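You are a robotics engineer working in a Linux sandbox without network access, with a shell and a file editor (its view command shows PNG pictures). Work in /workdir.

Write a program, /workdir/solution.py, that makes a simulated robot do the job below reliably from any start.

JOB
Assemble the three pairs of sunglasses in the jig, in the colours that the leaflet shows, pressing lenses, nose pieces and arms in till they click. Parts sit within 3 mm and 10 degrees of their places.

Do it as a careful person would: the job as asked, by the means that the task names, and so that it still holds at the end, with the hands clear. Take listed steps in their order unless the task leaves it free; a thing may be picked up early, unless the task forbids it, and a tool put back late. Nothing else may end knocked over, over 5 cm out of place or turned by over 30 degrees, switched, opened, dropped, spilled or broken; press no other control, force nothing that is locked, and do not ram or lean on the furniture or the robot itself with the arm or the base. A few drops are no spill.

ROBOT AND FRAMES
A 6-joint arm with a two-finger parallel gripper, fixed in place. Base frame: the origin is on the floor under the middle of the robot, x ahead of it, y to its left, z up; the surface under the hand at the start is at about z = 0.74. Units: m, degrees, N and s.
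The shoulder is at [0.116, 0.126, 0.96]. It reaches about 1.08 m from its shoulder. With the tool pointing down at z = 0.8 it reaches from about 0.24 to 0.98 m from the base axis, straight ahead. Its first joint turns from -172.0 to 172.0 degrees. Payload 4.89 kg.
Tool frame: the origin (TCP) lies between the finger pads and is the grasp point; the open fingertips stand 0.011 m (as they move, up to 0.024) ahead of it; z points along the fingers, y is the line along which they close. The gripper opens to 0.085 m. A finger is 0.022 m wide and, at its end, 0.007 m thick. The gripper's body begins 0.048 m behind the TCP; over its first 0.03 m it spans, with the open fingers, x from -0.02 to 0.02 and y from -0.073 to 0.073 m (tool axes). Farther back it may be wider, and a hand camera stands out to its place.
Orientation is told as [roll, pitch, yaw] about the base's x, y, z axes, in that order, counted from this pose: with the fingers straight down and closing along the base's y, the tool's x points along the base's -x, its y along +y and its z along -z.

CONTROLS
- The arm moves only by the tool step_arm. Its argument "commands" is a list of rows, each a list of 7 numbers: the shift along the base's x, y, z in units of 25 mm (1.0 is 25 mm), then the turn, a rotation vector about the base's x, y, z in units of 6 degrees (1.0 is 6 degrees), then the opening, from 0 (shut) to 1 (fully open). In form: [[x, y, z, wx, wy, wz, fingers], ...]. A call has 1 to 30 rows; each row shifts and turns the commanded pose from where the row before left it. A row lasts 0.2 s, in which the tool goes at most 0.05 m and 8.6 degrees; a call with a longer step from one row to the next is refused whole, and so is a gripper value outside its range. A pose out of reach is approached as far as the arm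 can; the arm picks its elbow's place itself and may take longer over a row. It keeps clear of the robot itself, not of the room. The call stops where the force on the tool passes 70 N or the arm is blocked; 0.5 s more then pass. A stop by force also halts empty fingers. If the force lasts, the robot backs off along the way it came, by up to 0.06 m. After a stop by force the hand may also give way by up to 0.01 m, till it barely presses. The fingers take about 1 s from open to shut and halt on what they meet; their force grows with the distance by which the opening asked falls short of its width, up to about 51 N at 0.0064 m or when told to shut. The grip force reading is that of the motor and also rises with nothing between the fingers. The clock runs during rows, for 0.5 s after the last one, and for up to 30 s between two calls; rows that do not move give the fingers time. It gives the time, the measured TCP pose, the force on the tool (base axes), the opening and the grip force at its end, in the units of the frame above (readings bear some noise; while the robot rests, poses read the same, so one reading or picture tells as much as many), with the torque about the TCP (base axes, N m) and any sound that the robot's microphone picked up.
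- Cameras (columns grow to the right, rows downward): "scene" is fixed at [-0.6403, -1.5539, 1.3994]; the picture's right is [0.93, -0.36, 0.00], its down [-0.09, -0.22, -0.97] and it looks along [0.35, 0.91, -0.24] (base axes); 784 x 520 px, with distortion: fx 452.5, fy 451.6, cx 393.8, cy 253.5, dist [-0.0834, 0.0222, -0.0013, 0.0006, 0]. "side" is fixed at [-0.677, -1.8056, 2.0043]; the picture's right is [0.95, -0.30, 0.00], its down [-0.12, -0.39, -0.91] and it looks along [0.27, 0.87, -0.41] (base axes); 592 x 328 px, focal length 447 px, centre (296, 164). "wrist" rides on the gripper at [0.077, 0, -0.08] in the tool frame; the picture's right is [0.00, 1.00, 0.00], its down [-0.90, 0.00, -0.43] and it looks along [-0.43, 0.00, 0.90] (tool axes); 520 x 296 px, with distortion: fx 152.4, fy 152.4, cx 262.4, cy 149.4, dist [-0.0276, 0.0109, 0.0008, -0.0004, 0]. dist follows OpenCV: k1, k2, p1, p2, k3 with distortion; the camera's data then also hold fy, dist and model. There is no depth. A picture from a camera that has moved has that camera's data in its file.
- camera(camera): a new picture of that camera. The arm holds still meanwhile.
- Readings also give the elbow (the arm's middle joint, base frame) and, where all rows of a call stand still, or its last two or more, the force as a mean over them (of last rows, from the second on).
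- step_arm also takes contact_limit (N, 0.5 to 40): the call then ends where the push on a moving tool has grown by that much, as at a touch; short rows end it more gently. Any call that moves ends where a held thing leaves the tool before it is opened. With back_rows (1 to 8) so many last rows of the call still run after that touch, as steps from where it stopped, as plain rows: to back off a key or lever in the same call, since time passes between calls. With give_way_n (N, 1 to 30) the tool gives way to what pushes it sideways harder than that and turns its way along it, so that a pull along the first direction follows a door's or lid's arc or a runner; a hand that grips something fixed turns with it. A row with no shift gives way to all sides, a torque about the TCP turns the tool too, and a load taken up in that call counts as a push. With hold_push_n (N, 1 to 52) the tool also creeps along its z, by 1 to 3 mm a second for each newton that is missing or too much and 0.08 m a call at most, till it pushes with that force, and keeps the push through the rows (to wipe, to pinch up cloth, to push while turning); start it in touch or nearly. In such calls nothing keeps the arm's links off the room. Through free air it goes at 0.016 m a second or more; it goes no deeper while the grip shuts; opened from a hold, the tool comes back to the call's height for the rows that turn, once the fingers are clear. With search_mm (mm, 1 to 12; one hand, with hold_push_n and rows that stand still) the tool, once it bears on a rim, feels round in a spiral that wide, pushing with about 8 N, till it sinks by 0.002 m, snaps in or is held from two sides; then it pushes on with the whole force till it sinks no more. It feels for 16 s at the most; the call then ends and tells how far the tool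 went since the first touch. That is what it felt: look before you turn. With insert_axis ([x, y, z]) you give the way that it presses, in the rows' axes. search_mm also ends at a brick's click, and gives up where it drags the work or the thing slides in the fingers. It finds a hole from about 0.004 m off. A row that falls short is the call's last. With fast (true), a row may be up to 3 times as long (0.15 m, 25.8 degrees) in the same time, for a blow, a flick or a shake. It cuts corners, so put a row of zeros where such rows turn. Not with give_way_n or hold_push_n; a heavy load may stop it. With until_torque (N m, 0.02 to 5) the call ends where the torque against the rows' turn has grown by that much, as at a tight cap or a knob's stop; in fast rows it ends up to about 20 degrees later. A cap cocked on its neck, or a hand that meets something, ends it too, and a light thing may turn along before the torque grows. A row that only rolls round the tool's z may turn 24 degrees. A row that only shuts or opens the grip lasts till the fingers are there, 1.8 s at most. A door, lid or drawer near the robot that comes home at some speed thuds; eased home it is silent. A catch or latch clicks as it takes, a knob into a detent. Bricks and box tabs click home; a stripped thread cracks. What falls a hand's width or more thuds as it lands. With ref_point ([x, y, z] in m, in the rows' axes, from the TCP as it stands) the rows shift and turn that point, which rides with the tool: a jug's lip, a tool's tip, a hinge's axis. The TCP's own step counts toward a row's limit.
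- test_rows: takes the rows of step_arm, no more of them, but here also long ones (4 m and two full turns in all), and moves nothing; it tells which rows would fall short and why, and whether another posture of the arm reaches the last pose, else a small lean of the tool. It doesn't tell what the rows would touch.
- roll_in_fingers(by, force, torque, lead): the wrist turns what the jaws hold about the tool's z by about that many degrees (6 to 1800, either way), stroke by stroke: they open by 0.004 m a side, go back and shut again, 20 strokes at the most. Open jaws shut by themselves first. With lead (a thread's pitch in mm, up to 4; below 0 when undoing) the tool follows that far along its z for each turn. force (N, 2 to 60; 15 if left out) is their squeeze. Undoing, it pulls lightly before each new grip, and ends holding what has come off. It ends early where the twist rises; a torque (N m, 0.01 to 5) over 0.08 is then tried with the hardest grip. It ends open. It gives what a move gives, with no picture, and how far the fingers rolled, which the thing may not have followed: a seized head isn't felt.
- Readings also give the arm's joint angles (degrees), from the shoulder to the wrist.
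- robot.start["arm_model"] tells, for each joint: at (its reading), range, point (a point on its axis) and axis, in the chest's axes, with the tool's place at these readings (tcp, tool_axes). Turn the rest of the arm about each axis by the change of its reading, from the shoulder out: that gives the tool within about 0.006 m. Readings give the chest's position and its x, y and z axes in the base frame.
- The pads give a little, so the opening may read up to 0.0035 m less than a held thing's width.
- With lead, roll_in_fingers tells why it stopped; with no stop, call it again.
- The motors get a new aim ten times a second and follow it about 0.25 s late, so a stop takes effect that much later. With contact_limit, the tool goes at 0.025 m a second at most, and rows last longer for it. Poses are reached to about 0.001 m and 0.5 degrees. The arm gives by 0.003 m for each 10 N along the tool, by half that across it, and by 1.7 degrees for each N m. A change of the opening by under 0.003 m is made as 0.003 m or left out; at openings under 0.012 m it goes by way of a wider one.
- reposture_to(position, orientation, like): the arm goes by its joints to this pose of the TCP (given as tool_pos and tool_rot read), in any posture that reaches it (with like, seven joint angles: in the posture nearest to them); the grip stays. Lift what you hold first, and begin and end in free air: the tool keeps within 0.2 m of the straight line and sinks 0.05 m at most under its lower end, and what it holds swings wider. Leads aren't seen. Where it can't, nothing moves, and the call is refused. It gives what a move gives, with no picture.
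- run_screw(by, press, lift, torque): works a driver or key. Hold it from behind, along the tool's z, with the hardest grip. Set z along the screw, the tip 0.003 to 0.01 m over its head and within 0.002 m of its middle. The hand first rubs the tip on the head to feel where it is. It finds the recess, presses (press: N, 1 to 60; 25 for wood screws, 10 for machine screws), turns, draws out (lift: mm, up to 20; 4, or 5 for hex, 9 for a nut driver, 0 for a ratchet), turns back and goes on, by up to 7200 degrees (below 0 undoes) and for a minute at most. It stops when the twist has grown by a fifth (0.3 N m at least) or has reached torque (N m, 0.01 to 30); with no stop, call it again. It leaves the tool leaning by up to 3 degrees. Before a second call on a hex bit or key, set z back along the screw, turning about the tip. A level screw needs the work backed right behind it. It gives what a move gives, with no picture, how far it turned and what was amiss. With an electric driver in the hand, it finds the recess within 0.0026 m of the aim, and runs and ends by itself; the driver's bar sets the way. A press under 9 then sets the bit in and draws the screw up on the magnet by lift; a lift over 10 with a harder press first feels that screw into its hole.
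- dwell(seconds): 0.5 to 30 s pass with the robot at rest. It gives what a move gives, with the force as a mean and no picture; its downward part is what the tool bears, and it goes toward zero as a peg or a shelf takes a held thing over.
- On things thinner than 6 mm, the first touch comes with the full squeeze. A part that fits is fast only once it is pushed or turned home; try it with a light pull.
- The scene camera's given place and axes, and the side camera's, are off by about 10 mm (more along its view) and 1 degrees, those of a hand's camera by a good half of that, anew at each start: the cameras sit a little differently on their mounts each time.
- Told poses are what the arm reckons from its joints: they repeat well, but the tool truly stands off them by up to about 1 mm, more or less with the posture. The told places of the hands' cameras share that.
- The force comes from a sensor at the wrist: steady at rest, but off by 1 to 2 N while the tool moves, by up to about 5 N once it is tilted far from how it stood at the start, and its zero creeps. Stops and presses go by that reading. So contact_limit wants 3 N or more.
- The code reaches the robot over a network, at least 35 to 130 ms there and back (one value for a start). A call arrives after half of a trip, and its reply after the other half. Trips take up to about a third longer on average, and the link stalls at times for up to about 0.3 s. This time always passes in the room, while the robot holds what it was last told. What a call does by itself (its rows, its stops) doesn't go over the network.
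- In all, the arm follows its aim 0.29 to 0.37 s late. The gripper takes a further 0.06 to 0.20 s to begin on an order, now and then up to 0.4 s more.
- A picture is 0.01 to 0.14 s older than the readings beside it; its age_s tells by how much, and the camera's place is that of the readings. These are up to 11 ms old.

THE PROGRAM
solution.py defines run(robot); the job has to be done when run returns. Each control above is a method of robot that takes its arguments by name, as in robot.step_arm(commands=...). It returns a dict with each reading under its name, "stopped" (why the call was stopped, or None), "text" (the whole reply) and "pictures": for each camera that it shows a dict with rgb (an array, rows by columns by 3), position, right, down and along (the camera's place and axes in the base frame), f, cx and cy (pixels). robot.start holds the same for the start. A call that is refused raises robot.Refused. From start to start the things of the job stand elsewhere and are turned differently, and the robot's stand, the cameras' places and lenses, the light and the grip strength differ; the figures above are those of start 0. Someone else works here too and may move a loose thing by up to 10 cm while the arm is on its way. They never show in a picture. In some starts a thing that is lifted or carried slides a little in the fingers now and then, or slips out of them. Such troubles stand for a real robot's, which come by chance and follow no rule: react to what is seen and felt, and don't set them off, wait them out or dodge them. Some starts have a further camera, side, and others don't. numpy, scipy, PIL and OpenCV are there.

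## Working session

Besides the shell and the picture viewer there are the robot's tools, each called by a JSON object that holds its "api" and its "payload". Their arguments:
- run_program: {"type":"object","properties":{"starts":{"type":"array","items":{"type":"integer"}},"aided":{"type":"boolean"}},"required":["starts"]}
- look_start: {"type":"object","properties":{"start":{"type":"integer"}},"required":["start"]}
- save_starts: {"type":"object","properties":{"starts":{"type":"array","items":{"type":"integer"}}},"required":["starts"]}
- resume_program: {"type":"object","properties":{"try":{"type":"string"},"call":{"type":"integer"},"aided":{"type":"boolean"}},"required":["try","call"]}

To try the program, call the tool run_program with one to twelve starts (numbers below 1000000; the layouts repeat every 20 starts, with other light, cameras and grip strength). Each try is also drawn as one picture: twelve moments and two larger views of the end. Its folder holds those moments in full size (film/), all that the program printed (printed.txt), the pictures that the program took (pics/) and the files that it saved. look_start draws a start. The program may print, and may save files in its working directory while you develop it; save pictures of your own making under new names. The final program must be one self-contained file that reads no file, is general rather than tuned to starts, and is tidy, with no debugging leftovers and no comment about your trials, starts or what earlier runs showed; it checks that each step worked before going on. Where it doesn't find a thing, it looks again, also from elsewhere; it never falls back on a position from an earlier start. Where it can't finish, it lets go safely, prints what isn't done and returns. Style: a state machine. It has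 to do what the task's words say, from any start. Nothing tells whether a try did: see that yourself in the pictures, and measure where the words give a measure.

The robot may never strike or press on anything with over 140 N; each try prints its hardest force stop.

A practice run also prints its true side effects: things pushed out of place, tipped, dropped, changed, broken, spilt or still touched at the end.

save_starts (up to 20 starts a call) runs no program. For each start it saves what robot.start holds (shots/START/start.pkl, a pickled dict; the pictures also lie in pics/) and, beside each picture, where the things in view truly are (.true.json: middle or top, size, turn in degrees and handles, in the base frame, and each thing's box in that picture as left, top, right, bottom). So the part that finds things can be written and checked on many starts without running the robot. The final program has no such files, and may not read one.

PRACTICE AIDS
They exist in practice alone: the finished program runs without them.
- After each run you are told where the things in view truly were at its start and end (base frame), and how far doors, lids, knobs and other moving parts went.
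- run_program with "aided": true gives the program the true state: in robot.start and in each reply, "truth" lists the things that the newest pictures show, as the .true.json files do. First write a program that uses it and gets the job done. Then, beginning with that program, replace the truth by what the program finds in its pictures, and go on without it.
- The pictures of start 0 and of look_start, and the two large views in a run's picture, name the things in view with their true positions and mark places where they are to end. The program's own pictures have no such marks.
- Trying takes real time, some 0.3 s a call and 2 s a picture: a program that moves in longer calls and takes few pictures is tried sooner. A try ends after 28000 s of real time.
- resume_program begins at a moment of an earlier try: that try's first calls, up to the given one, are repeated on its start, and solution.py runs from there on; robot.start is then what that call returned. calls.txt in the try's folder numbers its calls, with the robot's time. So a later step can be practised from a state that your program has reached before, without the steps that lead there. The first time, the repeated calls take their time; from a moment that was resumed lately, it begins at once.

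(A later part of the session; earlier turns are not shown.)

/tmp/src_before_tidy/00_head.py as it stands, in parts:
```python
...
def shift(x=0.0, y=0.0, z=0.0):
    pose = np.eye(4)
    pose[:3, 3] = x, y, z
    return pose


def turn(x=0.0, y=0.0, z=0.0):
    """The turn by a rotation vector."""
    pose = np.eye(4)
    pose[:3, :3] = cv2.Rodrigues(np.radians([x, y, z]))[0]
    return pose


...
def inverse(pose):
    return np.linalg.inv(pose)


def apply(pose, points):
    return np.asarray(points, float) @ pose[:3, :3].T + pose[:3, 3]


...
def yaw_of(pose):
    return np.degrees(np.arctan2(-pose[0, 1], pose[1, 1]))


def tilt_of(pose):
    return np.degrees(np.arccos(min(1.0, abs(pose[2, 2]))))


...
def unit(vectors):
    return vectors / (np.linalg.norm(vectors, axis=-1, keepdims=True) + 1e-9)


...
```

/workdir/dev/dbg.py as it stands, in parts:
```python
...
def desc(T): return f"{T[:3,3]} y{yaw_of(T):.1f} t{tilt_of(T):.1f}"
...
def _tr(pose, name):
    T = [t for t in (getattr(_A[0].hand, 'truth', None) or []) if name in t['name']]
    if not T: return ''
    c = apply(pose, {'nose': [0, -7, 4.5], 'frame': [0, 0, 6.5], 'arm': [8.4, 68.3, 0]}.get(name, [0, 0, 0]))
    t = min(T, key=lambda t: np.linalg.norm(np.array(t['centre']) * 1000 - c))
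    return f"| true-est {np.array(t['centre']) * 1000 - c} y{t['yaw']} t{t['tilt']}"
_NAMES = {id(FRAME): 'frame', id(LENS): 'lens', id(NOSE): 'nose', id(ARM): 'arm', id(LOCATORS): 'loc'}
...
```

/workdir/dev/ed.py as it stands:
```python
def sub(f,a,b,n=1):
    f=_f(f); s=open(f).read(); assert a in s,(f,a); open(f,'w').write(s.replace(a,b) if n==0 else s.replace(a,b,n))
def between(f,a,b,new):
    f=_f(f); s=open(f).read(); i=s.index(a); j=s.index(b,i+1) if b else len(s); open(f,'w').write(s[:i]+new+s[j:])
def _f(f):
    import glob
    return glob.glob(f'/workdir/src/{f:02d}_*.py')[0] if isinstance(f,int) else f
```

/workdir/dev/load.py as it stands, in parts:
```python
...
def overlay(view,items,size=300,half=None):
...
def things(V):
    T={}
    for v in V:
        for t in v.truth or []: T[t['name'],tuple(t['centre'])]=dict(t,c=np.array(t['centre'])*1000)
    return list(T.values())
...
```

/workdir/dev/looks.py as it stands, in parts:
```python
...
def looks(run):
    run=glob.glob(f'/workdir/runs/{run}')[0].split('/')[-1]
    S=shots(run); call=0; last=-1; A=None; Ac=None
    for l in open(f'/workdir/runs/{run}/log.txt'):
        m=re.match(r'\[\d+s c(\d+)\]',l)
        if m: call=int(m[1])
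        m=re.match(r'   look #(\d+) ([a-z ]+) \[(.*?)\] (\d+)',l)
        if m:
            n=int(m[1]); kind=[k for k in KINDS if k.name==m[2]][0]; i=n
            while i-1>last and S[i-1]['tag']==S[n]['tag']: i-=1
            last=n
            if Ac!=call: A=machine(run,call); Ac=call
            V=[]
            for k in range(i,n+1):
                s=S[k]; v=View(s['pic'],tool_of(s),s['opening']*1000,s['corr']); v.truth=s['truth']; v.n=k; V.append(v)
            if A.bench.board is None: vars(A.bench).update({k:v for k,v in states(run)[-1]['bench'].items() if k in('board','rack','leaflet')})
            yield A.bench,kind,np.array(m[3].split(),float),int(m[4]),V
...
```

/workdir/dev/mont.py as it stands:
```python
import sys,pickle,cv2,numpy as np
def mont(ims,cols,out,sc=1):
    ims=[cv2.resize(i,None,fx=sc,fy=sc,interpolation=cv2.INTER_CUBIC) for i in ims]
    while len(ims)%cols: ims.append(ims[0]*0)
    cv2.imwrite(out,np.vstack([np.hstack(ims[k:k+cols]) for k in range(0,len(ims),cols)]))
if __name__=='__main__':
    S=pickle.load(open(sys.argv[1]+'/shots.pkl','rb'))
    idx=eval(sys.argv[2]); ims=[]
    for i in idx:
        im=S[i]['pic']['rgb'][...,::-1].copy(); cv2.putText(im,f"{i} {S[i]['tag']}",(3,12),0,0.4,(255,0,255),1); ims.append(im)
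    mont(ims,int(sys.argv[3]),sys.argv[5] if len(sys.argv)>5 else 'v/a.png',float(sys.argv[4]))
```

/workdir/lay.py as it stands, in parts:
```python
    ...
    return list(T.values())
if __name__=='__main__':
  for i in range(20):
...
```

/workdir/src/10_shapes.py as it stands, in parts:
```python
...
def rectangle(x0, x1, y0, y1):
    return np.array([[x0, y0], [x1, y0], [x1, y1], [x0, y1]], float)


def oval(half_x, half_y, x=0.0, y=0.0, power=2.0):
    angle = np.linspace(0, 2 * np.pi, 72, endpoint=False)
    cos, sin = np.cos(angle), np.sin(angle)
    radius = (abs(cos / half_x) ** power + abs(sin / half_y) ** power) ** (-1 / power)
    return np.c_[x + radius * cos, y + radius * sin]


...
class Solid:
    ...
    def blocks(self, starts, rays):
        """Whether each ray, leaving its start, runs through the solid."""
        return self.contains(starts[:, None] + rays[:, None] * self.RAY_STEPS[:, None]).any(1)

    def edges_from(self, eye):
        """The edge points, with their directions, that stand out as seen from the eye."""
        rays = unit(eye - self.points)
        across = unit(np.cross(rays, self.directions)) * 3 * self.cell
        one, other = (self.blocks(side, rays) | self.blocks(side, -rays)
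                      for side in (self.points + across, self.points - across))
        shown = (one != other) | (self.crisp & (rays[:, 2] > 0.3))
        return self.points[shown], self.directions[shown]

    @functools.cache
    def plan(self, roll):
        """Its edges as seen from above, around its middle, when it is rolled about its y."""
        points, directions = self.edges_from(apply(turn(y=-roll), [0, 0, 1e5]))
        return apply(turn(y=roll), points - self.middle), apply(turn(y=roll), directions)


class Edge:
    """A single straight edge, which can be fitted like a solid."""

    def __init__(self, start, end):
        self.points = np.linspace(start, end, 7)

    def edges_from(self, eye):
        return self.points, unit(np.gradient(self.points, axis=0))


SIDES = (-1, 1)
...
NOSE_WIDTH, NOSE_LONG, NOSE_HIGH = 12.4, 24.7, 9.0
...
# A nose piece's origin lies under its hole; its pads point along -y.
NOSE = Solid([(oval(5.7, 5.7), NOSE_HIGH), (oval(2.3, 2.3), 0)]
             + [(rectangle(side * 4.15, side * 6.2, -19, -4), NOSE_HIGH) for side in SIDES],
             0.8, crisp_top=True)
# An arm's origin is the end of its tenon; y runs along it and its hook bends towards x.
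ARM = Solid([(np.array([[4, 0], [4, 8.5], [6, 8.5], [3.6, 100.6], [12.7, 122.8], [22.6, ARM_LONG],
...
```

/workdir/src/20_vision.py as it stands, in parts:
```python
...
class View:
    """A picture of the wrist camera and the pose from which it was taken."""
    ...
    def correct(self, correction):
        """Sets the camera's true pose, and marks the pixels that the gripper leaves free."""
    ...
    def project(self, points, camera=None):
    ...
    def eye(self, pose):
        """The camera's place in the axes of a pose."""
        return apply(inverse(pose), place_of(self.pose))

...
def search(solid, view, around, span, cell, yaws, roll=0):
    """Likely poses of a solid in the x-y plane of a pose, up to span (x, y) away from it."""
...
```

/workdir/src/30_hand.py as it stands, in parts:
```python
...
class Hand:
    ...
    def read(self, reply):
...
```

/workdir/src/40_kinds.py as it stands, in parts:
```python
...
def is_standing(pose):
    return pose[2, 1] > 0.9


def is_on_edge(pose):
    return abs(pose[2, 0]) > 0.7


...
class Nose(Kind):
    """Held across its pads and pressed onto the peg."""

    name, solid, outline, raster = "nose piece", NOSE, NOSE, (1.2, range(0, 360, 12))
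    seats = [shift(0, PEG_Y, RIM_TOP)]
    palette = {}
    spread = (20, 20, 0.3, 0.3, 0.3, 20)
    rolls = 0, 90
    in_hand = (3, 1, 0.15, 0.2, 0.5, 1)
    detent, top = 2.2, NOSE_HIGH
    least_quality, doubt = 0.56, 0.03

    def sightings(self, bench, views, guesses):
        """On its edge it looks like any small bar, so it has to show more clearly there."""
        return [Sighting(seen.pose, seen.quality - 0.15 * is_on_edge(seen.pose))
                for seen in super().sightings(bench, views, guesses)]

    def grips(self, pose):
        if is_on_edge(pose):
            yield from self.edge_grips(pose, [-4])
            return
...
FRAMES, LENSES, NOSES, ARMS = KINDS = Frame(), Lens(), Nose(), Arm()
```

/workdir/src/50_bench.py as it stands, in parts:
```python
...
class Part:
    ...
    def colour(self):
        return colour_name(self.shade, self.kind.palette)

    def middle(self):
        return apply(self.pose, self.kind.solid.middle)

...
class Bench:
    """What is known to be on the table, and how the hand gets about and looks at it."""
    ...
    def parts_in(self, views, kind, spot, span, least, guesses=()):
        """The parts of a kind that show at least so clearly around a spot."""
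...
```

```bash
cd /workdir && cat > dev/build_set.py <<'EOF'
# stores looks (bench + views) of all logged runs: /tmp/set/<kind>/<run>_<n>.pk
from looks import *
import os
for run in sys.argv[1:]:
  for r in sorted(glob.glob('/workdir/runs/'+run)):
    r=r.split('/')[-1]; done=set(); n=0
    if not glob.glob(f'/workdir/runs/{r}/shots00.pk'): continue
    for b,k,spot,span,views in looks(r):
        if views[-1].truth is None: continue
        T=[t for t in things(views) if k.name in t['name'] and np.linalg.norm(t['c'][:2]-spot[:2])<span+15]
        key=(k.name,len(views),span,tuple(sorted(tuple(t['centre']) for t in T)),round(yaw_of(views[-1].tool)/20),tuple(np.round(spot[:2]/30)))
        if key in done: continue
        done.add(key); os.makedirs(f'/workdir/set/{k.name[:4]}',exist_ok=True); n+=1
        pickle.dump(dict(run=r,n=views[-1].n,spot=spot,span=span,bench={a:v for a,v in vars(b).items() if a not in('hand','parts')},
            parts=[dict(vars(p),kind=KINDS.index(p.kind)) for p in b.parts],
            views=[dict(vars(v),rgb=v.rgb.astype(np.uint8),free=None,corr=inverse(v.told)@v.pose) for v in views]),open(f'/workdir/set/{k.name[:4]}/{r}_{views[-1].n:03d}_{len(views)}_{span}.pk','wb'))
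    print(r,n,end='; ')
EOF
cat > dev/dataset.py <<'EOF'
from load import *
CEN={'nose piece':[0,-7,4.5],'frame':[0,0,6.5],'arm':[8.4,68.3,0],'lens':[0,0,0]}
def load_look(f):
    d=pickle.load(open(f,'rb')); b=Bench(None); vars(b).update(d['bench']); b.lenience=0
    b.parts=[Part(KINDS[p['kind']],p['shade'],p['pose'],p['quality'],p['fitted']) for p in d['parts']]; V=[]
    for x in d['views']:
        v=View.__new__(View); vars(v).update(x); v.rgb=v.rgb.astype(np.float32); v.correct(x['corr']); V.append(v)
    k=[k for k in KINDS if k.name[:4]==f.split('/')[-2]][0]
    return b,k,d['spot'],d['span'],V
def files(kind,pat='*'): return sorted(glob.glob(f'/workdir/set/{kind}/{pat}.pk'))
def loose_truth(b,k,V):
    return [t for t in things(V) if k.name in t['name'] and not any(p.fitted and p.kind is k and np.linalg.norm(apply(p.pose,CEN[k.name])-t['c'])<4 for p in b.parts)]
def err(k,pose,t):
    if k is ARMS: 
        c=apply(pose,CEN['arm']); return np.linalg.norm(c-t['c']),0
    tl=min(t['tilt'],180-t['tilt'])
    return np.linalg.norm(apply(pose,CEN[k.name])-t['c']),abs(tilt_of(pose)-tl)
EOF
python dev/build_set.py '03*' '040*'; echo; for k in nose arm lens fram; do echo $k $(ls set/$k | wc -l) $(ls set/$k | grep -c "_24.pk"); done; du -sh set; for r in runs/040*; do echo $r; sed -n '/GATHER/,$p' $r/log.txt | cut -c1-130 | sed 's/   look #\([0-9]*\) nose piece/#\1/' | tr -s ' ' | sed 's/true-est//' ; done | head -130
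```

```text
030_start11 41; 030_start12 58; 030_start13 152; 030_start9 65; 032_start11 1; 033_start14 51; 033_start15 83; 033_start16 107; 033_start17 212; 034_start15 0; 035_start15 9; 036_start20 37; 036_start21 49; 036_start22 40; 036_start23 110; 036_start38 52; 036_start39 43; 037_start26 58; 037_start27 61; 037_start28 76; 037_start29 40; 037_start31 51; 037_start33 37; 039_start110 86; 039_start115 39; 040_start115 35; 040_start41 41; 040_start42 39; 040_start43 43; 040_start46 45; 040_start47 59; 
nose 589 233
arm 304 191
lens 389 298
fram 538 116
1.6G	set
runs/040_start115
[841s c569] choose GATHER
#129 [604.7 -19.7 739.9] 130 
 [7. 7.1 7.2] q0.73 [700.5 -19.7 755.2] y-111.6 t0.1 |  [-0. 0.2 1.3] y-112.0 t5 
 [8.4 8.5 8.6] q0.70 [714.6 27.7 751.9] y3.8 t51.7 |  [-24.6 -37.9 6.4] y-112.0 t5 
 [9.2 9.2 9.2] q0.70 [610.6 20. 754.9] y-95.3 t0.1 |  [0.3 0.3 0.5] y-95.0 t0
#131 [604.7 -19.7 739.9] 130
#134 [693.7 -13.8 758.4] 24 
 [5.2 5.3 5.3] q0.68 [700.1 -19.9 755.6] y-114.3 t0.1 |  [0.3 0. 0.9] y-112.0 t5
#137 [692.9 -16.4 760.1] 24 
 [3.3 3.2 3.1] q0.78 [700.2 -19.4 755.7] y-111.9 t0.1 |  [ 0.3 -0.2 0.8] y-112.0 t5
#140 [606.1 16.4 760.4] 24 
 [4.6 4.5 4.3] q0.79 [611. 20. 755.] y-95.5 t0.1 |  [-0.1 0.3 0.5] y-95.0 t0
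#143 [599.7 19.9 756. ] 24 
 [4.5 4.5 4.4] q0.81 [610.9 20. 755. ] y-95.9 t0.0 |  [0.1 0.3 0.5] y-95.0 t0
#146 [718.6 21.2 754.6] 24
runs/040_start41
[938s c645] choose GATHER
#147 [755.4 -70.6 740.3] 130 
 [8.3 8.6 8.6] q0.74 [851.3 -20.9 768.9] y92.7 t49.9 |  [-18.2 -39.4 -4.4] y-107.0 t30 
 [9. 9.2 9.4] q0.73 [716.6 -50.1 750.4] y171.3 t0.1 |  [1.4 0.2 1.1] y170.0 t19 
 [8.9 9.1 8.7] q0.67 [ 869.5 -114.6 761.7] y-179.5 t55.9 |  [-24.7 47.6 2.5] y-107.0 t30
#149 [755.4 -70.6 740.3] 130 
 [1.7 1.7 1.8] q0.51 [843.1 -73.4 759.5] y-101.6 t30.9 |  [ 5.1 14.3 -1.5] y-107.0 t30
#152 [717.1 -45. 760. ] 24 
 [5. 5.1 5.1] q0.69 [717.8 -49.8 752. ] y172.1 t8.8 |  [ 0.9 0.2 -1.1] y170.0 t19
#155 [720.7 -39.9 758.9] 24 
 [4.5 4.6 4.5] q0.72 [717.1 -50.1 750.4] y171.5 t0.1 |  [0.9 0.2 1.1] y170.0 t19
#158 [838.7 -65.9 764.4] 24 
 [4.3 4.3 4.3] q0.52 [848.4 -61.2 755.8] y-112.9 t0.0 |  [-1. -1.5 1.7] y-107.0 t30
#161 [844.4 -56.8 762.9] 24
#164 [777.5 -81.7 757.6] 24 
 [6.7 6.5 6.4] q0.57 [780.7 -71.7 756.4] y-54.4 t89.6 |  [-0.1 1.1 -0.3] y-145.0 t90
#167 [778.4 -73.5 763.2] 24
#170 [859. -20.6 766.7] 24
#173 [ 865.7 -107.9 759.5] 24
runs/040_start42
[898s c608] choose GATHER
#134 [704.3 -69. 739.6] 130 
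 [6.8 6.9 7.4] q0.87 [617.6 -79.1 754.8] y-70.4 t1.7 |  [ 0.9 -1.4 0.7] y-70.0 t0 
 [5.8 5.8 5.9] q0.74 [817. -57.3 751.5] y-84.2 t18.6 |  [ 0.5 -1.2 0.4] y-87.0 t21 
 [9.7 9.8 9.9] q0.56 [ 810.9 -115.1 755. ] y-168.2 t29.5 |  [ 0.4 48.7 -2.3] y-87.0 t21 
 [7.8 7.9 8.1] q0.51 [651.3 -54.7 749.6] y-24.0 t0.0 |  [1.5 0.1 1.9] y-25.0 t87
#136 [704.3 -69. 739.6] 130
#139 [616.3 -86.6 756.6] 24 
 [4.3 4.3 4.3] q0.80 [617.4 -79.1 754.9] y-70.3 t2.2 |  [ 1.1 -1.4 0.5] y-70.0 t0
#142 [610.2 -81. 762.6] 24 
 [4.8 4.7 4.7] q0.83 [617.7 -79.1 754.6] y-70.6 t2.1 |  [ 0.8 -1.4 0.8] y-70.0 t0
#145 [654.3 -61.3 755. ] 24 
 [7.3 7.3 7.1] q0.71 [647.9 -52.1 755.1] y-25.7 t89.9 |  [ 1.1 -0.6 0.2] y-25.0 t87
#148 [655.9 -59.1 758.3] 24 
 [5.3 5.1 5. ] q0.62 [647.7 -51.8 755. ] y-25.8 t90.0 |  [ 1.3 -0.9 0.3] y-25.0 t87
#151 [812.2 -59.9 759.4] 24 
 [4.6 4.5 4.2] q0.80 [816.4 -57.7 751.8] y-82.8 t18.4 |  [ 1. -1. -0.] y-87.0 t21
#154 [814.6 -61.6 759. ] 24 
 [5. 5. 4.9] q0.84 [816.1 -57.8 751.6] y-83.7 t19.2 |  [ 1.2 -0.9 0.1] y-87.0 t21
#157 [ 811.7 -109.1 760.2] 24
runs/040_start43
[934s c594] choose GATHER
#139 [604.6 -70.4 739.8] 130 
 [8.8 9. 9.1] q0.79 [696.4 -18. 774. ] y67.4 t49.8 |  [ 18.8 -62.2 -17.8] y99.0 t180 
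 [9.2 9.3 9.3] q0.70 [609.9 -66.1 760.8] y-162.9 t88.1 |  [ 0.4 -0.2 -0.8] y-140.0 t87 
 [9.5 9.7 9.7] q0.64 [717.3 -53.8 762.8] y155.6 t51.1 |  [ 6.6 -34.1 -3. ] y99.0 t180 
 [ 9.6 10. 10.7] q0.62 [533.5 -87. 754.8] y-100.8 t0.7 |  [0.4 0.7 0.8] y-103.0 t0 
 [9.1 9.1 9.3] q0.58 [ 716.9 -117.7 762.6] y174.6 t52.7 |  [ 9. 28.5 -5.5] y99.0 t180 
 [8.5 8.7 8.8] q0.57 [726.5 -81.7 748.5] y-85.6 t31.1 |  [ 0.2 -0. -2. ] y99.0 t180
#141 [604.6 -70.4 739.8] 130
#144 [720.7 -81.9 754.9] 24 
 [5.9 5.9 5.9] q0.54 [728.7 -74.9 756.5] y-80.7 t86.5 |  [ 0.4 -1.5 -1.6] y99.0 t180
#147 [726.6 -83.7 754.1] 24
#150 [597.6 -63.2 760.1] 24
#153 [604.4 -56.3 758.8] 24
#156 [528.6 -79.2 758.3] 24 
 [4.1 4. 4. ] q0.62 [533.6 -86.7 754.8] y-102.8 t0.7 |  [0.3 0.2 0.8] y-103.0 t0
#159 [525.9 -85.1 758.8] 24 
 [6.3 6.3 6.3] q0.66 [533.6 -86.9 755.2] y-102.7 t0.0 |  [0.2 0.4 0.3] y-103.0 t0
#162 [704. -19.7 772. ] 24
#165 [716.3 -48.2 757.1] 24
runs/040_start46
[980s c642] choose GATHER
#146 [ 606.1 -120.2 740.5] 130 
 [8.9 9. 9.9] q0.69 [ 526. -129.4 755.3] y-118.9 t2.5 |  [-0.9 -0.8 0. ] y-109.0 t1 
 [4.5 4.5 4.1] q0.68 [ 635.8 -137.1 752.4] y-105.3 t16.8 |  [-0.5 0.9 -0.4] y75.0 t160 
 [2.6 3.2 2.6] q0.58 [ 688.5 -112.1 755.4] y93.5 t0.0 |  [ 4.5 -1.3 2.1] y-84.0 t33 
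 [9.3 9.1 8.7] q0.51 [ 549.5 -164.6 757.8] y179.1 t85.1 |  [-26.2 31.3 -1. ] y-109.0 t1
#148 [ 606.1 -120.2 740.5] 130 
 [6.4 5.4 5.4] q0.49 [ 595.4 -124.5 755.2] y99.0 t35.3 |  [ 31. -11.6 -4.4] y75.0 t160 
 [9.8 9.9 9.5] q0.49 [ 709.7 -165.8 760.8] y-179.6 t29.1 |  [-11.8 46. -3.2] y-84.0 t33
#151 [ 629.6 -134.7 759.9] 24 
 [3.5 3.4 3.3] q0.66 [ 636. -136.2 751.8] y-105.0 t15.7 |  [-0.7 0.4 0.1] y75.0 t160
#154 [ 635.5 -132.4 756.9] 24 
 [3.1 3. 2.8] q0.67 [ 635.6 -136.5 752.3] y-105.4 t17.1 |  [-0.5 0.6 -0.6] y75.0 t160
#157 [ 520.2 -129.1 761.3] 24 
 [3.3 3.2 3. ] q0.79 [ 526. -130. 755.1] y-109.3 t0.2 |  [-0.4 0.6 0.4] y-109.0 t1
#160 [ 514.9 -130.1 760.6] 24 
 [3.9 3.8 3.5] q0.80 [ 526. -129.5 755.3] y-110.4 t2.6 |  [-0.4 0.3 0.1] y-109.0 t1
#163 [ 700.3 -115.9 760.2] 24 
 [4.2 4.3 4.1] q0.75 [ 707. -109.6 766.3] y-83.3 t36.9 |  [-0.3 0.1 -0.8] y-84.0 t33
#166 [ 695.5 -113.1 763.5] 24 
 [2.5 2.3 2. ] q0.53 [ 707.7 -110.6 755.4] y-84.4 t0.1 |  [-0.7 -1.8 2.1] y-84.0 t33
#169 [ 545.1 -158.6 760.9] 24 
 [6.7 6.7 6.9] q0.51 [ 526.1 -129.8 755.4] y-7.1 t0.7 |  [-6.2 9.8 0.2] y-109.0 t1
#172 [ 598.7 -122.5 762.2] 24
runs/040_start47
[1222s c781] choose GATHER
#178 [654.5 -19.8 740.1] 130 
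 [9.1 9.3 9.5] q0.68 [761.3 -5.5 755.1] y-162.8 t34.6 |  [-27.9 -15.7 -0.5] y-100.0 t1 
 [6.8 6.8 6.9] q0.60 [739.9 -15.6 755.1] y-90.7 t0.0 |  [1.1 0.6 0.4] y-100.0 t1 
 [8. 8.2 8.5] q0.58 [581. -9.6 755.2] y-109.4 t0.0 |  [ 0.6 -1.7 2.3] y-106.0 t28
#180 [654.5 -19.8 740.1] 130
#183 [652.6 -16.2 760.8] 24
#186 [649.6 -15.9 759.1] 24
#189 [729.5 -16.2 763.3] 24 
 [6.3 6.5 6.7] q0.63 [740.9 -16. 754.9] y-101.5 t0.1 |  [ 0. -0.4 0.6] y-100.0 t1
#192 [732.1 -15. 763.7] 24 
 [5.2 5.3 5.2] q0.51 [740.8 -16.3 754.8] y-109.7 t0.0 |  [-0.2 -1.1 0.7] y-100.0 t1
#195 [576.1 -10. 760.7] 24 
 [4.7 4.7 4.6] q0.48 [581.9 -10. 755.4] y-109.7 t0.1 |  [-0.3 -1.3 2.2] y-106.0 t28
#198 [570.4 -9.1 761.7] 24
#201 [762. 0.4 760.4] 24
```

```bash
cd /workdir && cat > dev/t1.py <<'EOF'
from dataset import *
def crop(v,c,half=24,size=215):
    u=v.project(c); k=size/2/half
    return cv2.warpAffine(v.rgb[...,::-1].clip(0,255).astype(np.uint8),np.array([[k,0,size/2-k*u[0]],[0,k,size/2-k*u[1]]]),(size,size),flags=cv2.INTER_CUBIC)
ims=[]
for r,n in [('41',158),('41',164),('42',145),('43',144),('43',150),('47',183),('47',195)]:
    V=vs('040_start'+r)[n-2:n+4]; f=files('nose',f'040_start{r}_{n}_*')
    b,k,spot,span,_=load_look(f[0]); t=min(loose_truth(b,k,V),key=lambda t:np.linalg.norm(t['c']-spot)); print(r,n,{a:t[a] for a in t if a!='c'})
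    ims+=[crop(v,t['c']) for v in V]
mont(ims,6,'v/a.png',1)
EOF
python dev/t1.py
```

```text
41 158 {'name': 'nose piece', 'centre': [0.841, -0.06, 0.762], 'size': [0.012, 0.026, 0.009], 'yaw': -107.0, 'tilt': 30, 'foot_top_z': [0.755, 0.769]}
41 164 {'name': 'nose piece', 'centre': [0.778, -0.078, 0.759], 'size': [0.012, 0.026, 0.009], 'yaw': -145.0, 'tilt': 90, 'foot_top_z': [0.747, 0.77]}
42 145 {'name': 'nose piece', 'centre': [0.65, -0.061, 0.756], 'size': [0.012, 0.026, 0.009], 'yaw': -25.0, 'tilt': 87, 'foot_top_z': [0.75, 0.762]}
43 144 {'name': 'nose piece', 'centre': [0.723, -0.082, 0.754], 'size': [0.012, 0.026, 0.009], 'yaw': 99.0, 'tilt': 180, 'foot_top_z': [0.75, 0.759]}
43 150 {'name': 'nose piece', 'centre': [0.604, -0.061, 0.761], 'size': [0.012, 0.026, 0.009], 'yaw': -140.0, 'tilt': 87, 'foot_top_z': [0.754, 0.768]}
47 183 {'name': 'nose piece', 'centre': [0.648, -0.018, 0.76], 'size': [0.012, 0.026, 0.009], 'yaw': -129.0, 'tilt': 70, 'foot_top_z': [0.751, 0.77]}
47 195 {'name': 'nose piece', 'centre': [0.575, -0.009, 0.762], 'size': [0.012, 0.026, 0.009], 'yaw': -106.0, 'tilt': 28, 'foot_top_z': [0.755, 0.769]}
```

View /workdir/v/a.png

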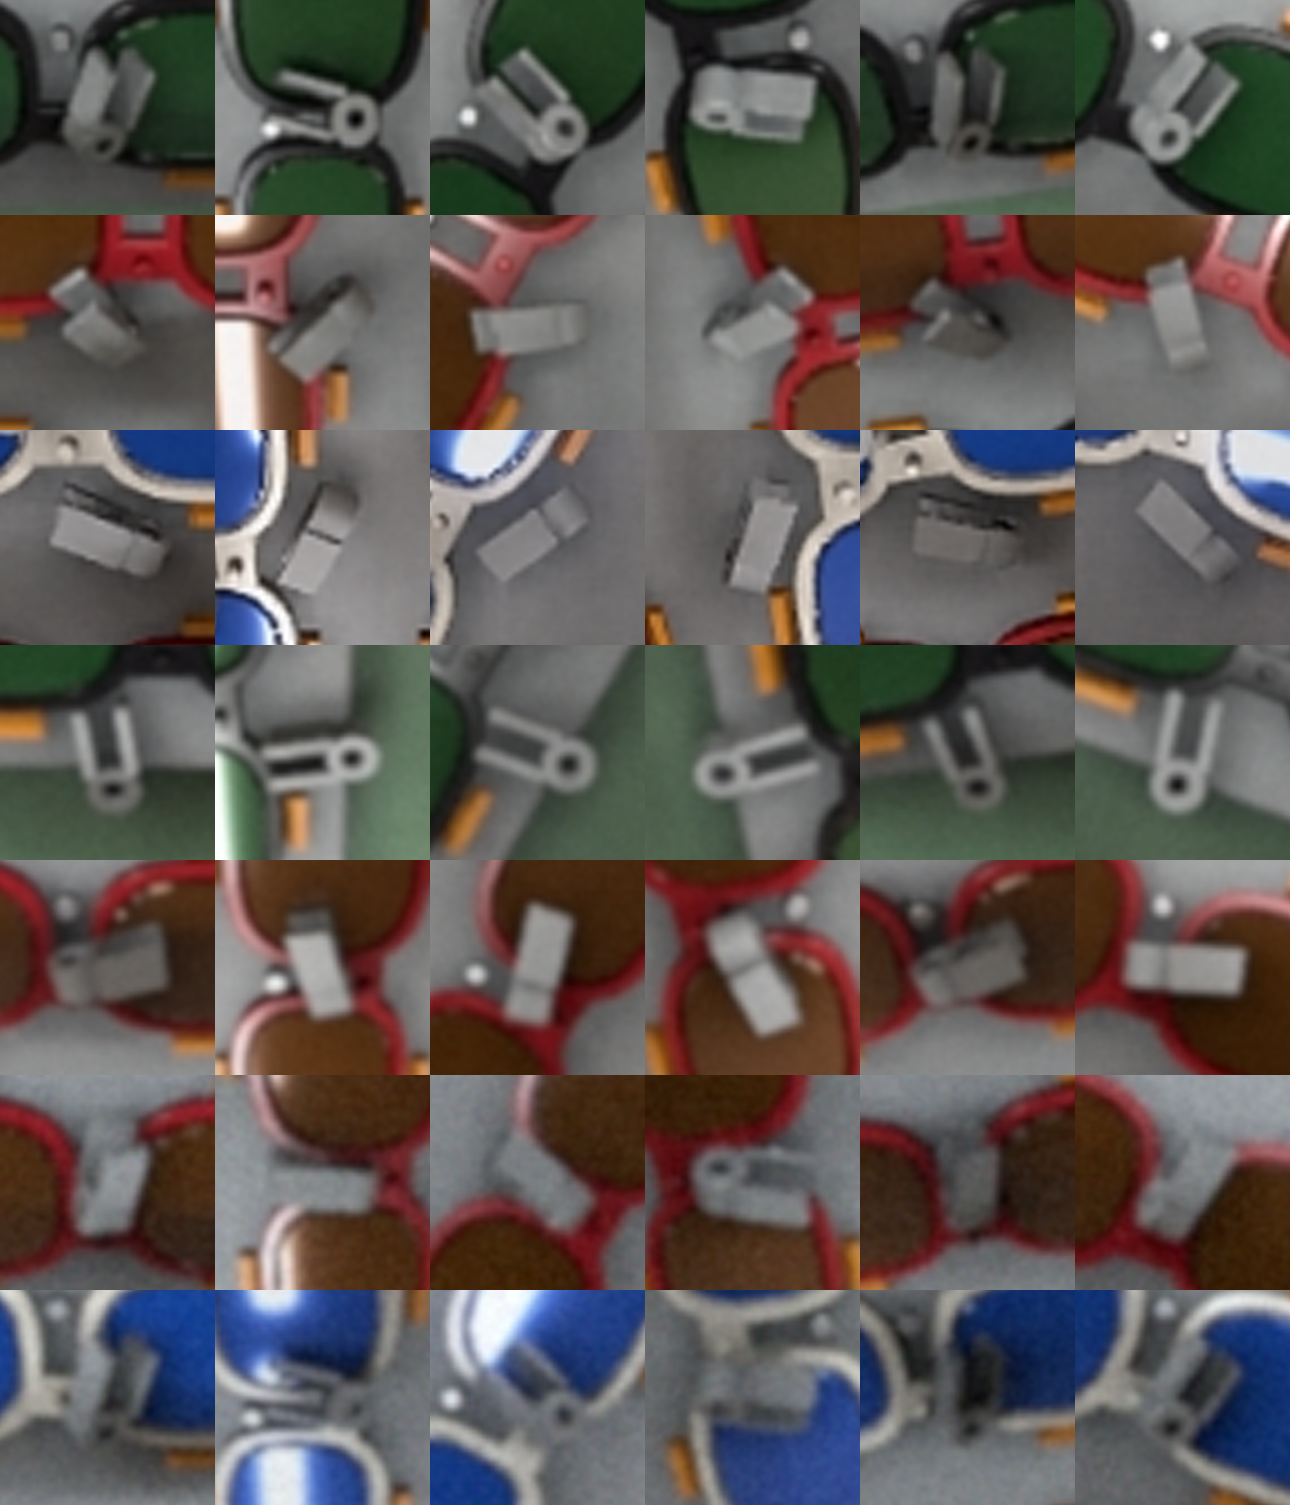

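```bash
cd /workdir && cat > dev/pickset.py <<'EOF'
from dataset import *
import random
random.seed(0)
hard,plain,none=[],[],[]
for f in files('nose'):
    b,k,spot,span,V=load_look(f)
    T=[t for t in loose_truth(b,k,V) if np.linalg.norm(t['c'][:2]-spot[:2])<span*0.9]
    (none if not T else hard if any(t['c'][2]>748 for t in T) else plain).append(f)
print(len(hard),len(plain),len(none),sum('_24.pk' in f for f in none))
far=[f for f in none if '_130' in f]
L=hard+random.sample(plain,50)+[f for f in none if '_24.pk' in f]+random.sample(far,30)
open('set/nose.txt','w').write('\n'.join(L)); print(len(L))
EOF
python dev/pickset.py
cat > dev/ev.py <<'EOF'
# ev.py list [pattern] : scores true parts and phantoms
from dataset import *
import multiprocessing as mp, os
cv2.setNumThreads(1)
def one(f):
    b,k,spot,span,V=load_look(f); t0=time.process_time()
    b.parts=[p for p in b.parts if p.fitted or p.kind is not k or is_standing(p.pose)]
    A=loose_truth(b,k,V); T=[t for t in A if np.linalg.norm(t['c'][:2]-spot[:2])<span*0.9]
    P=b.parts_in(V,k,spot,span,0.35); out=[]; near=25 if k is ARMS else 7
    for t in T:
        c=[p for p in P if err(k,p.pose,t)[0]<near]
        p=c[0] if c else None
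        out.append(('T',t['tilt'],t['c'],p and p.quality,p and err(k,p.pose,t),p and p.pose,p and p.shade,t['name']))
    for p in P:
        if all(err(k,p.pose,t)[0]>=near for t in things(V) if k.name in t['name']): out.append(('P',round(tilt_of(p.pose)),p.middle(),p.quality,None,p.pose,p.shade,p.colour()))
    return f,len(V),span,out,time.process_time()-t0
if __name__=='__main__':
    L=open(f'set/{sys.argv[1]}.txt').read().split('\n')
    if len(sys.argv)>2: L=[f for f in L if re.search(sys.argv[2],f)]
    R=mp.Pool(2).map(one,L,1); pickle.dump(R,open('/tmp/ev.pk','wb'))
    for name,sel in (('close',lambda r:r[2]<50),('far',lambda r:r[2]>50)):
        X=[(r[0].split('/')[-1].replace('start','').rsplit('_',2)[0],o) for r in R if sel(r) for o in r[3]]
        tq=sorted((round(o[3] or 0,2),n,o[1]) for n,o in X if o[0]=='T'); pq=sorted(((round(o[3],2),n,o[1]) for n,o in X if o[0]=='P'),reverse=True)
        fm=lambda l:' '.join(f'{q:.2f}:{n}:t{t}' for q,n,t in l)
        print(name,'true',len(tq),'median',tq and tq[len(tq)//2][0],'|',fm(tq[:14])); print(name,'phantom',len(pq),'|',fm(pq[:10]))
        print(name,'thr miss/phantom',' '.join(f'{th:.2f}:{sum(q<th for q,_,_ in tq)}/{sum(q>=th for q,_,_ in pq)}' for th in np.arange(0.36,0.73,0.04)))
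        if name=='close': print('  bad pose',' '.join(f'{n}:t{o[1]}:d{o[4][0]:.1f}:{o[4][1]:.0f}' for n,o in X if o[0]=='T' and o[4] and (o[4][0]>2.8 or o[4][1]>10)))
    print('cpu',np.mean([r[4] for r in R]).round(1),np.max([r[4] for r in R]).round(1))
EOF
export OMP_NUM_THREADS=1 OPENBLAS_NUM_THREADS=1; time python dev/ev.py nose
```

```text
77 227 285 77
234
close true 74 median 0.71 | 0.00:036_21_174:t0 0.00:040_41_161:t30 0.40:040_43_150:t87 0.40:040_47_183:t70 0.41:040_47_186:t70 0.43:040_43_147:t180 0.44:030_13_238:t0 0.45:040_47_198:t28 0.46:040_41_167:t90 0.46:040_43_153:t87 0.47:036_23_141:t5 0.48:040_47_195:t28 0.51:036_23_155:t5 0.51:040_47_192:t1
close phantom 181 | 0.86:033_15_296:t0 0.85:033_15_302:t0 0.81:033_15_311:t0 0.67:039_110_070:t59 0.66:039_110_175:t59 0.61:039_110_153:t57 0.59:039_110_211:t85 0.53:039_110_156:t56 0.53:036_21_174:t40 0.51:040_46_169:t1
close thr miss/phantom 0.36:2/175 0.40:2/115 0.44:6/54 0.48:11/21 0.52:14/9 0.56:19/7 0.60:21/6 0.64:26/5 0.68:30/3 0.72:38/3
  bad pose 030_13_238:t0:d1.7:90 033_17_524:t2:d1.0:60 036_21_162:t18:d2.2:18 036_21_165:t18:d2.6:18 036_23_141:t5:d6.9:5 036_23_155:t5:d6.7:26 040_41_152:t19:d1.4:10 040_41_155:t19:d1.4:19 040_41_158:t30:d2.4:30 040_41_167:t90:d3.7:6 040_43_144:t180:d2.3:86 040_43_147:t180:d3.0:31 040_43_150:t87:d1.5:87 040_46_166:t33:d2.8:33 040_47_183:t70:d1.1:70 040_47_186:t70:d5.7:15 040_47_195:t28:d2.6:28 040_47_198:t28:d2.6:28
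far true 75 median 0.7 | 0.00:030_12_046:t0 0.00:036_23_261:t5 0.00:040_41_147:t30 0.00:040_41_147:t90 0.00:040_41_149:t30 0.00:040_41_149:t90 0.00:040_46_148:t33 0.39:040_47_180:t70 0.40:040_47_178:t70 0.43:040_47_180:t28 0.49:030_13_199:t0 0.51:030_13_291:t0 0.51:040_42_134:t87 0.52:036_23_167:t5
far phantom 230 | 0.82:040_41_147:t50 0.81:040_41_147:t50 0.75:040_43_139:t52 0.72:040_47_178:t48 0.70:040_115_129:t51 0.68:040_47_178:t35 0.66:040_41_147:t35 0.65:036_23_143:t36 0.64:040_43_139:t51 0.61:036_23_143:t36
far thr miss/phantom 0.36:7/225 0.40:8/159 0.44:10/99 0.48:10/65 0.52:13/41 0.56:15/20 0.60:19/13 0.64:26/9 0.68:32/6 0.72:42/4
cpu 1.3 1.9
real	2m31.316s
user	4m57.411s
sys	0m0.725s
```

```bash
cd /workdir && cp -r src /tmp/src_v1 && cat > dev/t.py <<'EOF'
from ed import *
sub(10, '''class Edge:
''', '''class Ribbed(Solid):
    """A solid that may lie any way up, so that its upright edges and all its creases count."""

    def __init__(self, layers, spacing, corners, curves):
        super().__init__(layers, spacing)
        levels = np.arange(self.floor + spacing / 2, self.face, spacing)
        ribs = np.array([(x, y, z) for x, y in [*corners, *curves] for z in levels])
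        self.points = np.vstack([self.points, ribs])
        self.directions = np.vstack([self.directions, 0 * ribs + [0, 0, 1]])
        self.crisp = np.arange(len(self.points)) < len(self.points) - len(curves) * len(levels)

    def edges_from(self, eye):
        rays = unit(eye - self.points)
        creases = self.crisp & ~self.blocks(self.points + 5 * self.cell * rays, rays)
        shown = (self.on_outline(rays) | creases) & (abs((rays * self.directions).sum(1)) < 0.75)
        return self.points[shown], self.directions[shown]


class Edge:
''')
between(10, '''    def edges_from(self, eye):
        """The edge''', '''    @functools''', '''    def on_outline(self, rays):
        """Which of the edge points lie on the solid's outline as seen along their rays."""
        across = unit(np.cross(rays, self.directions)) * 3 * self.cell
        one, other = (self.blocks(side, rays) | self.blocks(side, -rays)
                      for side in (self.points + across, self.points - across))
        return one != other

    def edges_from(self, eye):
        """The edge points, with their directions, that stand out as seen from the eye."""
        rays = unit(eye - self.points)
        shown = self.on_outline(rays) | (self.crisp & (rays[:, 2] > 0.3))
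        return self.points[shown], self.directions[shown]

''')
between(10, 'NOSE = Solid', "# An arm's origin", '''NOSE_PADS = [rectangle(side * 4.15, side * 6.2, -19, -4) for side in SIDES]
NOSE = Ribbed([(oval(5.7, 5.7), NOSE_HIGH), (oval(2.3, 2.3), 0)]
              + [(pad, NOSE_HIGH) for pad in NOSE_PADS], 0.8,
              corners=np.vstack([pad[:3] for pad in NOSE_PADS]), curves=oval(5.7, 5.7)[:37:6])
''')
sub(40, '''    rolls = 0, 90
''', '''    rolls = 0, 90
    mistakes = [shift(*NOSE.middle) @ change @ shift(*-NOSE.middle) for change in (
        [turn(y=roll) for roll in (-60, -30, 30, 60, 90)] + [turn(z=180)]
        + [change for side in SIDES
           for change in (turn(x=25 * side), turn(z=25 * side), shift(y=6 * side))])]
''')
sub(40, 'seen.quality - 0.15 * is_on_edge(seen.pose)', 'seen.quality - 0.0 * is_on_edge(seen.pose)')
EOF
PYTHONPATH=$PYTHONPATH:dev python dev/t.py; export OMP_NUM_THREADS=1 OPENBLAS_NUM_THREADS=1; time python dev/ev.py nose _24.pk
cat > dev/evshow.py <<'EOF'
# evshow.py T|P names... : overlays of results in /tmp/ev.pk
from dataset import *
R=pickle.load(open('/tmp/ev.pk','rb')); ims=[]
for name in sys.argv[1:]:
    w,name=name[0],name[1:]
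    r=[r for r in R if r[0].split('/')[-1].replace('start','').startswith(name)][0]; b,k,spot,span,V=load_look(r[0])
    o=sorted([o for o in r[3] if o[0]==w and o[3]],key=lambda o:o[3])[0 if w=='T' else -1]; print(w,name,round(o[3],2),o[1],o[4] and np.round(o[4],1),desc(o[5]),o[6])
    row=[overlay(v,[(k.solid,o[5])],size=215,half=22 if k is NOSES else None) for v in V]; cv2.putText(row[0],w+name,(2,12),0,0.4,(0,255,255),1)
    ims+=row+[row[0]*0]*(3-len(row))
mont(ims,6,'v/a.png',1)
EOF
```

```text
close true 74 median 0.72 | 0.00:040_43_147:t180 0.43:030_13_238:t0 0.49:040_47_183:t70 0.49:040_47_195:t28 0.51:040_47_198:t28 0.53:040_47_186:t70 0.54:036_23_155:t5 0.55:030_13_298:t0 0.56:030_13_301:t0 0.56:040_47_192:t1 0.57:036_21_174:t0 0.57:036_23_141:t5 0.60:037_31_164:t4 0.61:040_43_153:t87
close phantom 214 | 0.86:033_15_296:t0 0.85:033_15_302:t0 0.81:033_15_311:t0 0.62:039_110_175:t64 0.61:036_21_057:t90 0.60:040_115_146:t59 0.60:039_110_070:t63 0.59:039_110_045:t90 0.58:039_110_211:t89 0.58:039_110_153:t62
close thr miss/phantom 0.36:1/210 0.40:1/164 0.44:2/127 0.48:2/82 0.52:5/41 0.56:8/16 0.60:12/7 0.64:20/3 0.68:28/3 0.72:36/3
  bad pose 030_13_238:t0:d6.6:87 036_21_162:t18:d2.2:18 036_21_165:t18:d2.6:18 036_21_174:t0:d3.5:90 040_41_155:t19:d1.4:19 040_43_144:t180:d3.0:63 040_46_163:t33:d3.1:57 040_47_183:t70:d1.9:10 040_47_186:t70:d2.7:16 040_47_192:t1:d5.9:6 040_47_195:t28:d3.1:62 040_47_198:t28:d2.9:60
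far true 0 median [] | 
far phantom 0 | 
far thr miss/phantom 0.36:0/0 0.40:0/0 0.44:0/0 0.48:0/0 0.52:0/0 0.56:0/0 0.60:0/0 0.64:0/0 0.68:0/0 0.72:0/0
cpu 5.4 6.4
real	6m50.151s
user	13m29.678s
sys	0m0.552s
```

```bash
cd /workdir && python dev/evshow.py T030_13_238 T030_13_298 T036_23_155 T036_21_174 T040_47_192 T040_46_163 P033_15_296 P036_21_057 P040_115_146 P039_110_045 P039_110_175 T036_21_162
```

```text
T 030_13_238 0.43 0 [ 6.6 86.9] [ 558.75 -119.4   758.87] yaw 85.1 tilt 86.9 [0.37 0.35 0.32]
T 030_13_298 0.55 0 [0.9 4.3] [ 572.9  -122.89  755.25] yaw -87.7 tilt 4.3 [0.49 0.49 0.49]
T 036_23_155 0.54 5 [0.5 6.9] [614.08 -70.23 765.56] yaw -95.7 tilt 11.9 [0.62 0.6  0.6 ]
T 036_21_174 0.57 0 [ 3.5 89.9] [680.31 -64.63 761.18] yaw -93.4 tilt 89.9 [0.58 0.59 0.59]
T 040_47_192 0.56 1 [5.9 5.7] [740.55 -15.16 761.61] yaw -100.0 tilt 6.7 [0.58 0.56 0.57]
T 040_46_163 0.64 33 [ 3.1 56.9] [ 706.48 -104.9   760.72] yaw -85.7 tilt 89.9 [0.27 0.27 0.24]
P 033_15_296 0.86 0 None [551.42 277.04 739.38] yaw -27.7 tilt 0.2 [0.4  0.39 0.38]
P 036_21_057 0.61 90 None [865.25  74.29 746.11] yaw -162.7 tilt 90.0 [0.51 0.6  0.51]
P 040_115_146 0.6 59 None [731.01  21.03 747.34] yaw -0.3 tilt 59.3 [0.4  0.43 0.38]
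P 039_110_045 0.59 90 None [642.02  78.48 745.91] yaw -3.9 tilt 89.9 [0.35 0.38 0.3 ]
P 039_110_175 0.62 64 None [ 781.63 -214.9   745.59] yaw 4.1 tilt 64.0 [0.22 0.28 0.21]
T 036_21_162 0.65 18 [ 2.2 17.8] [667.22 -69.05 755.05] yaw -69.1 tilt 0.2 [0.52 0.52 0.54]
```

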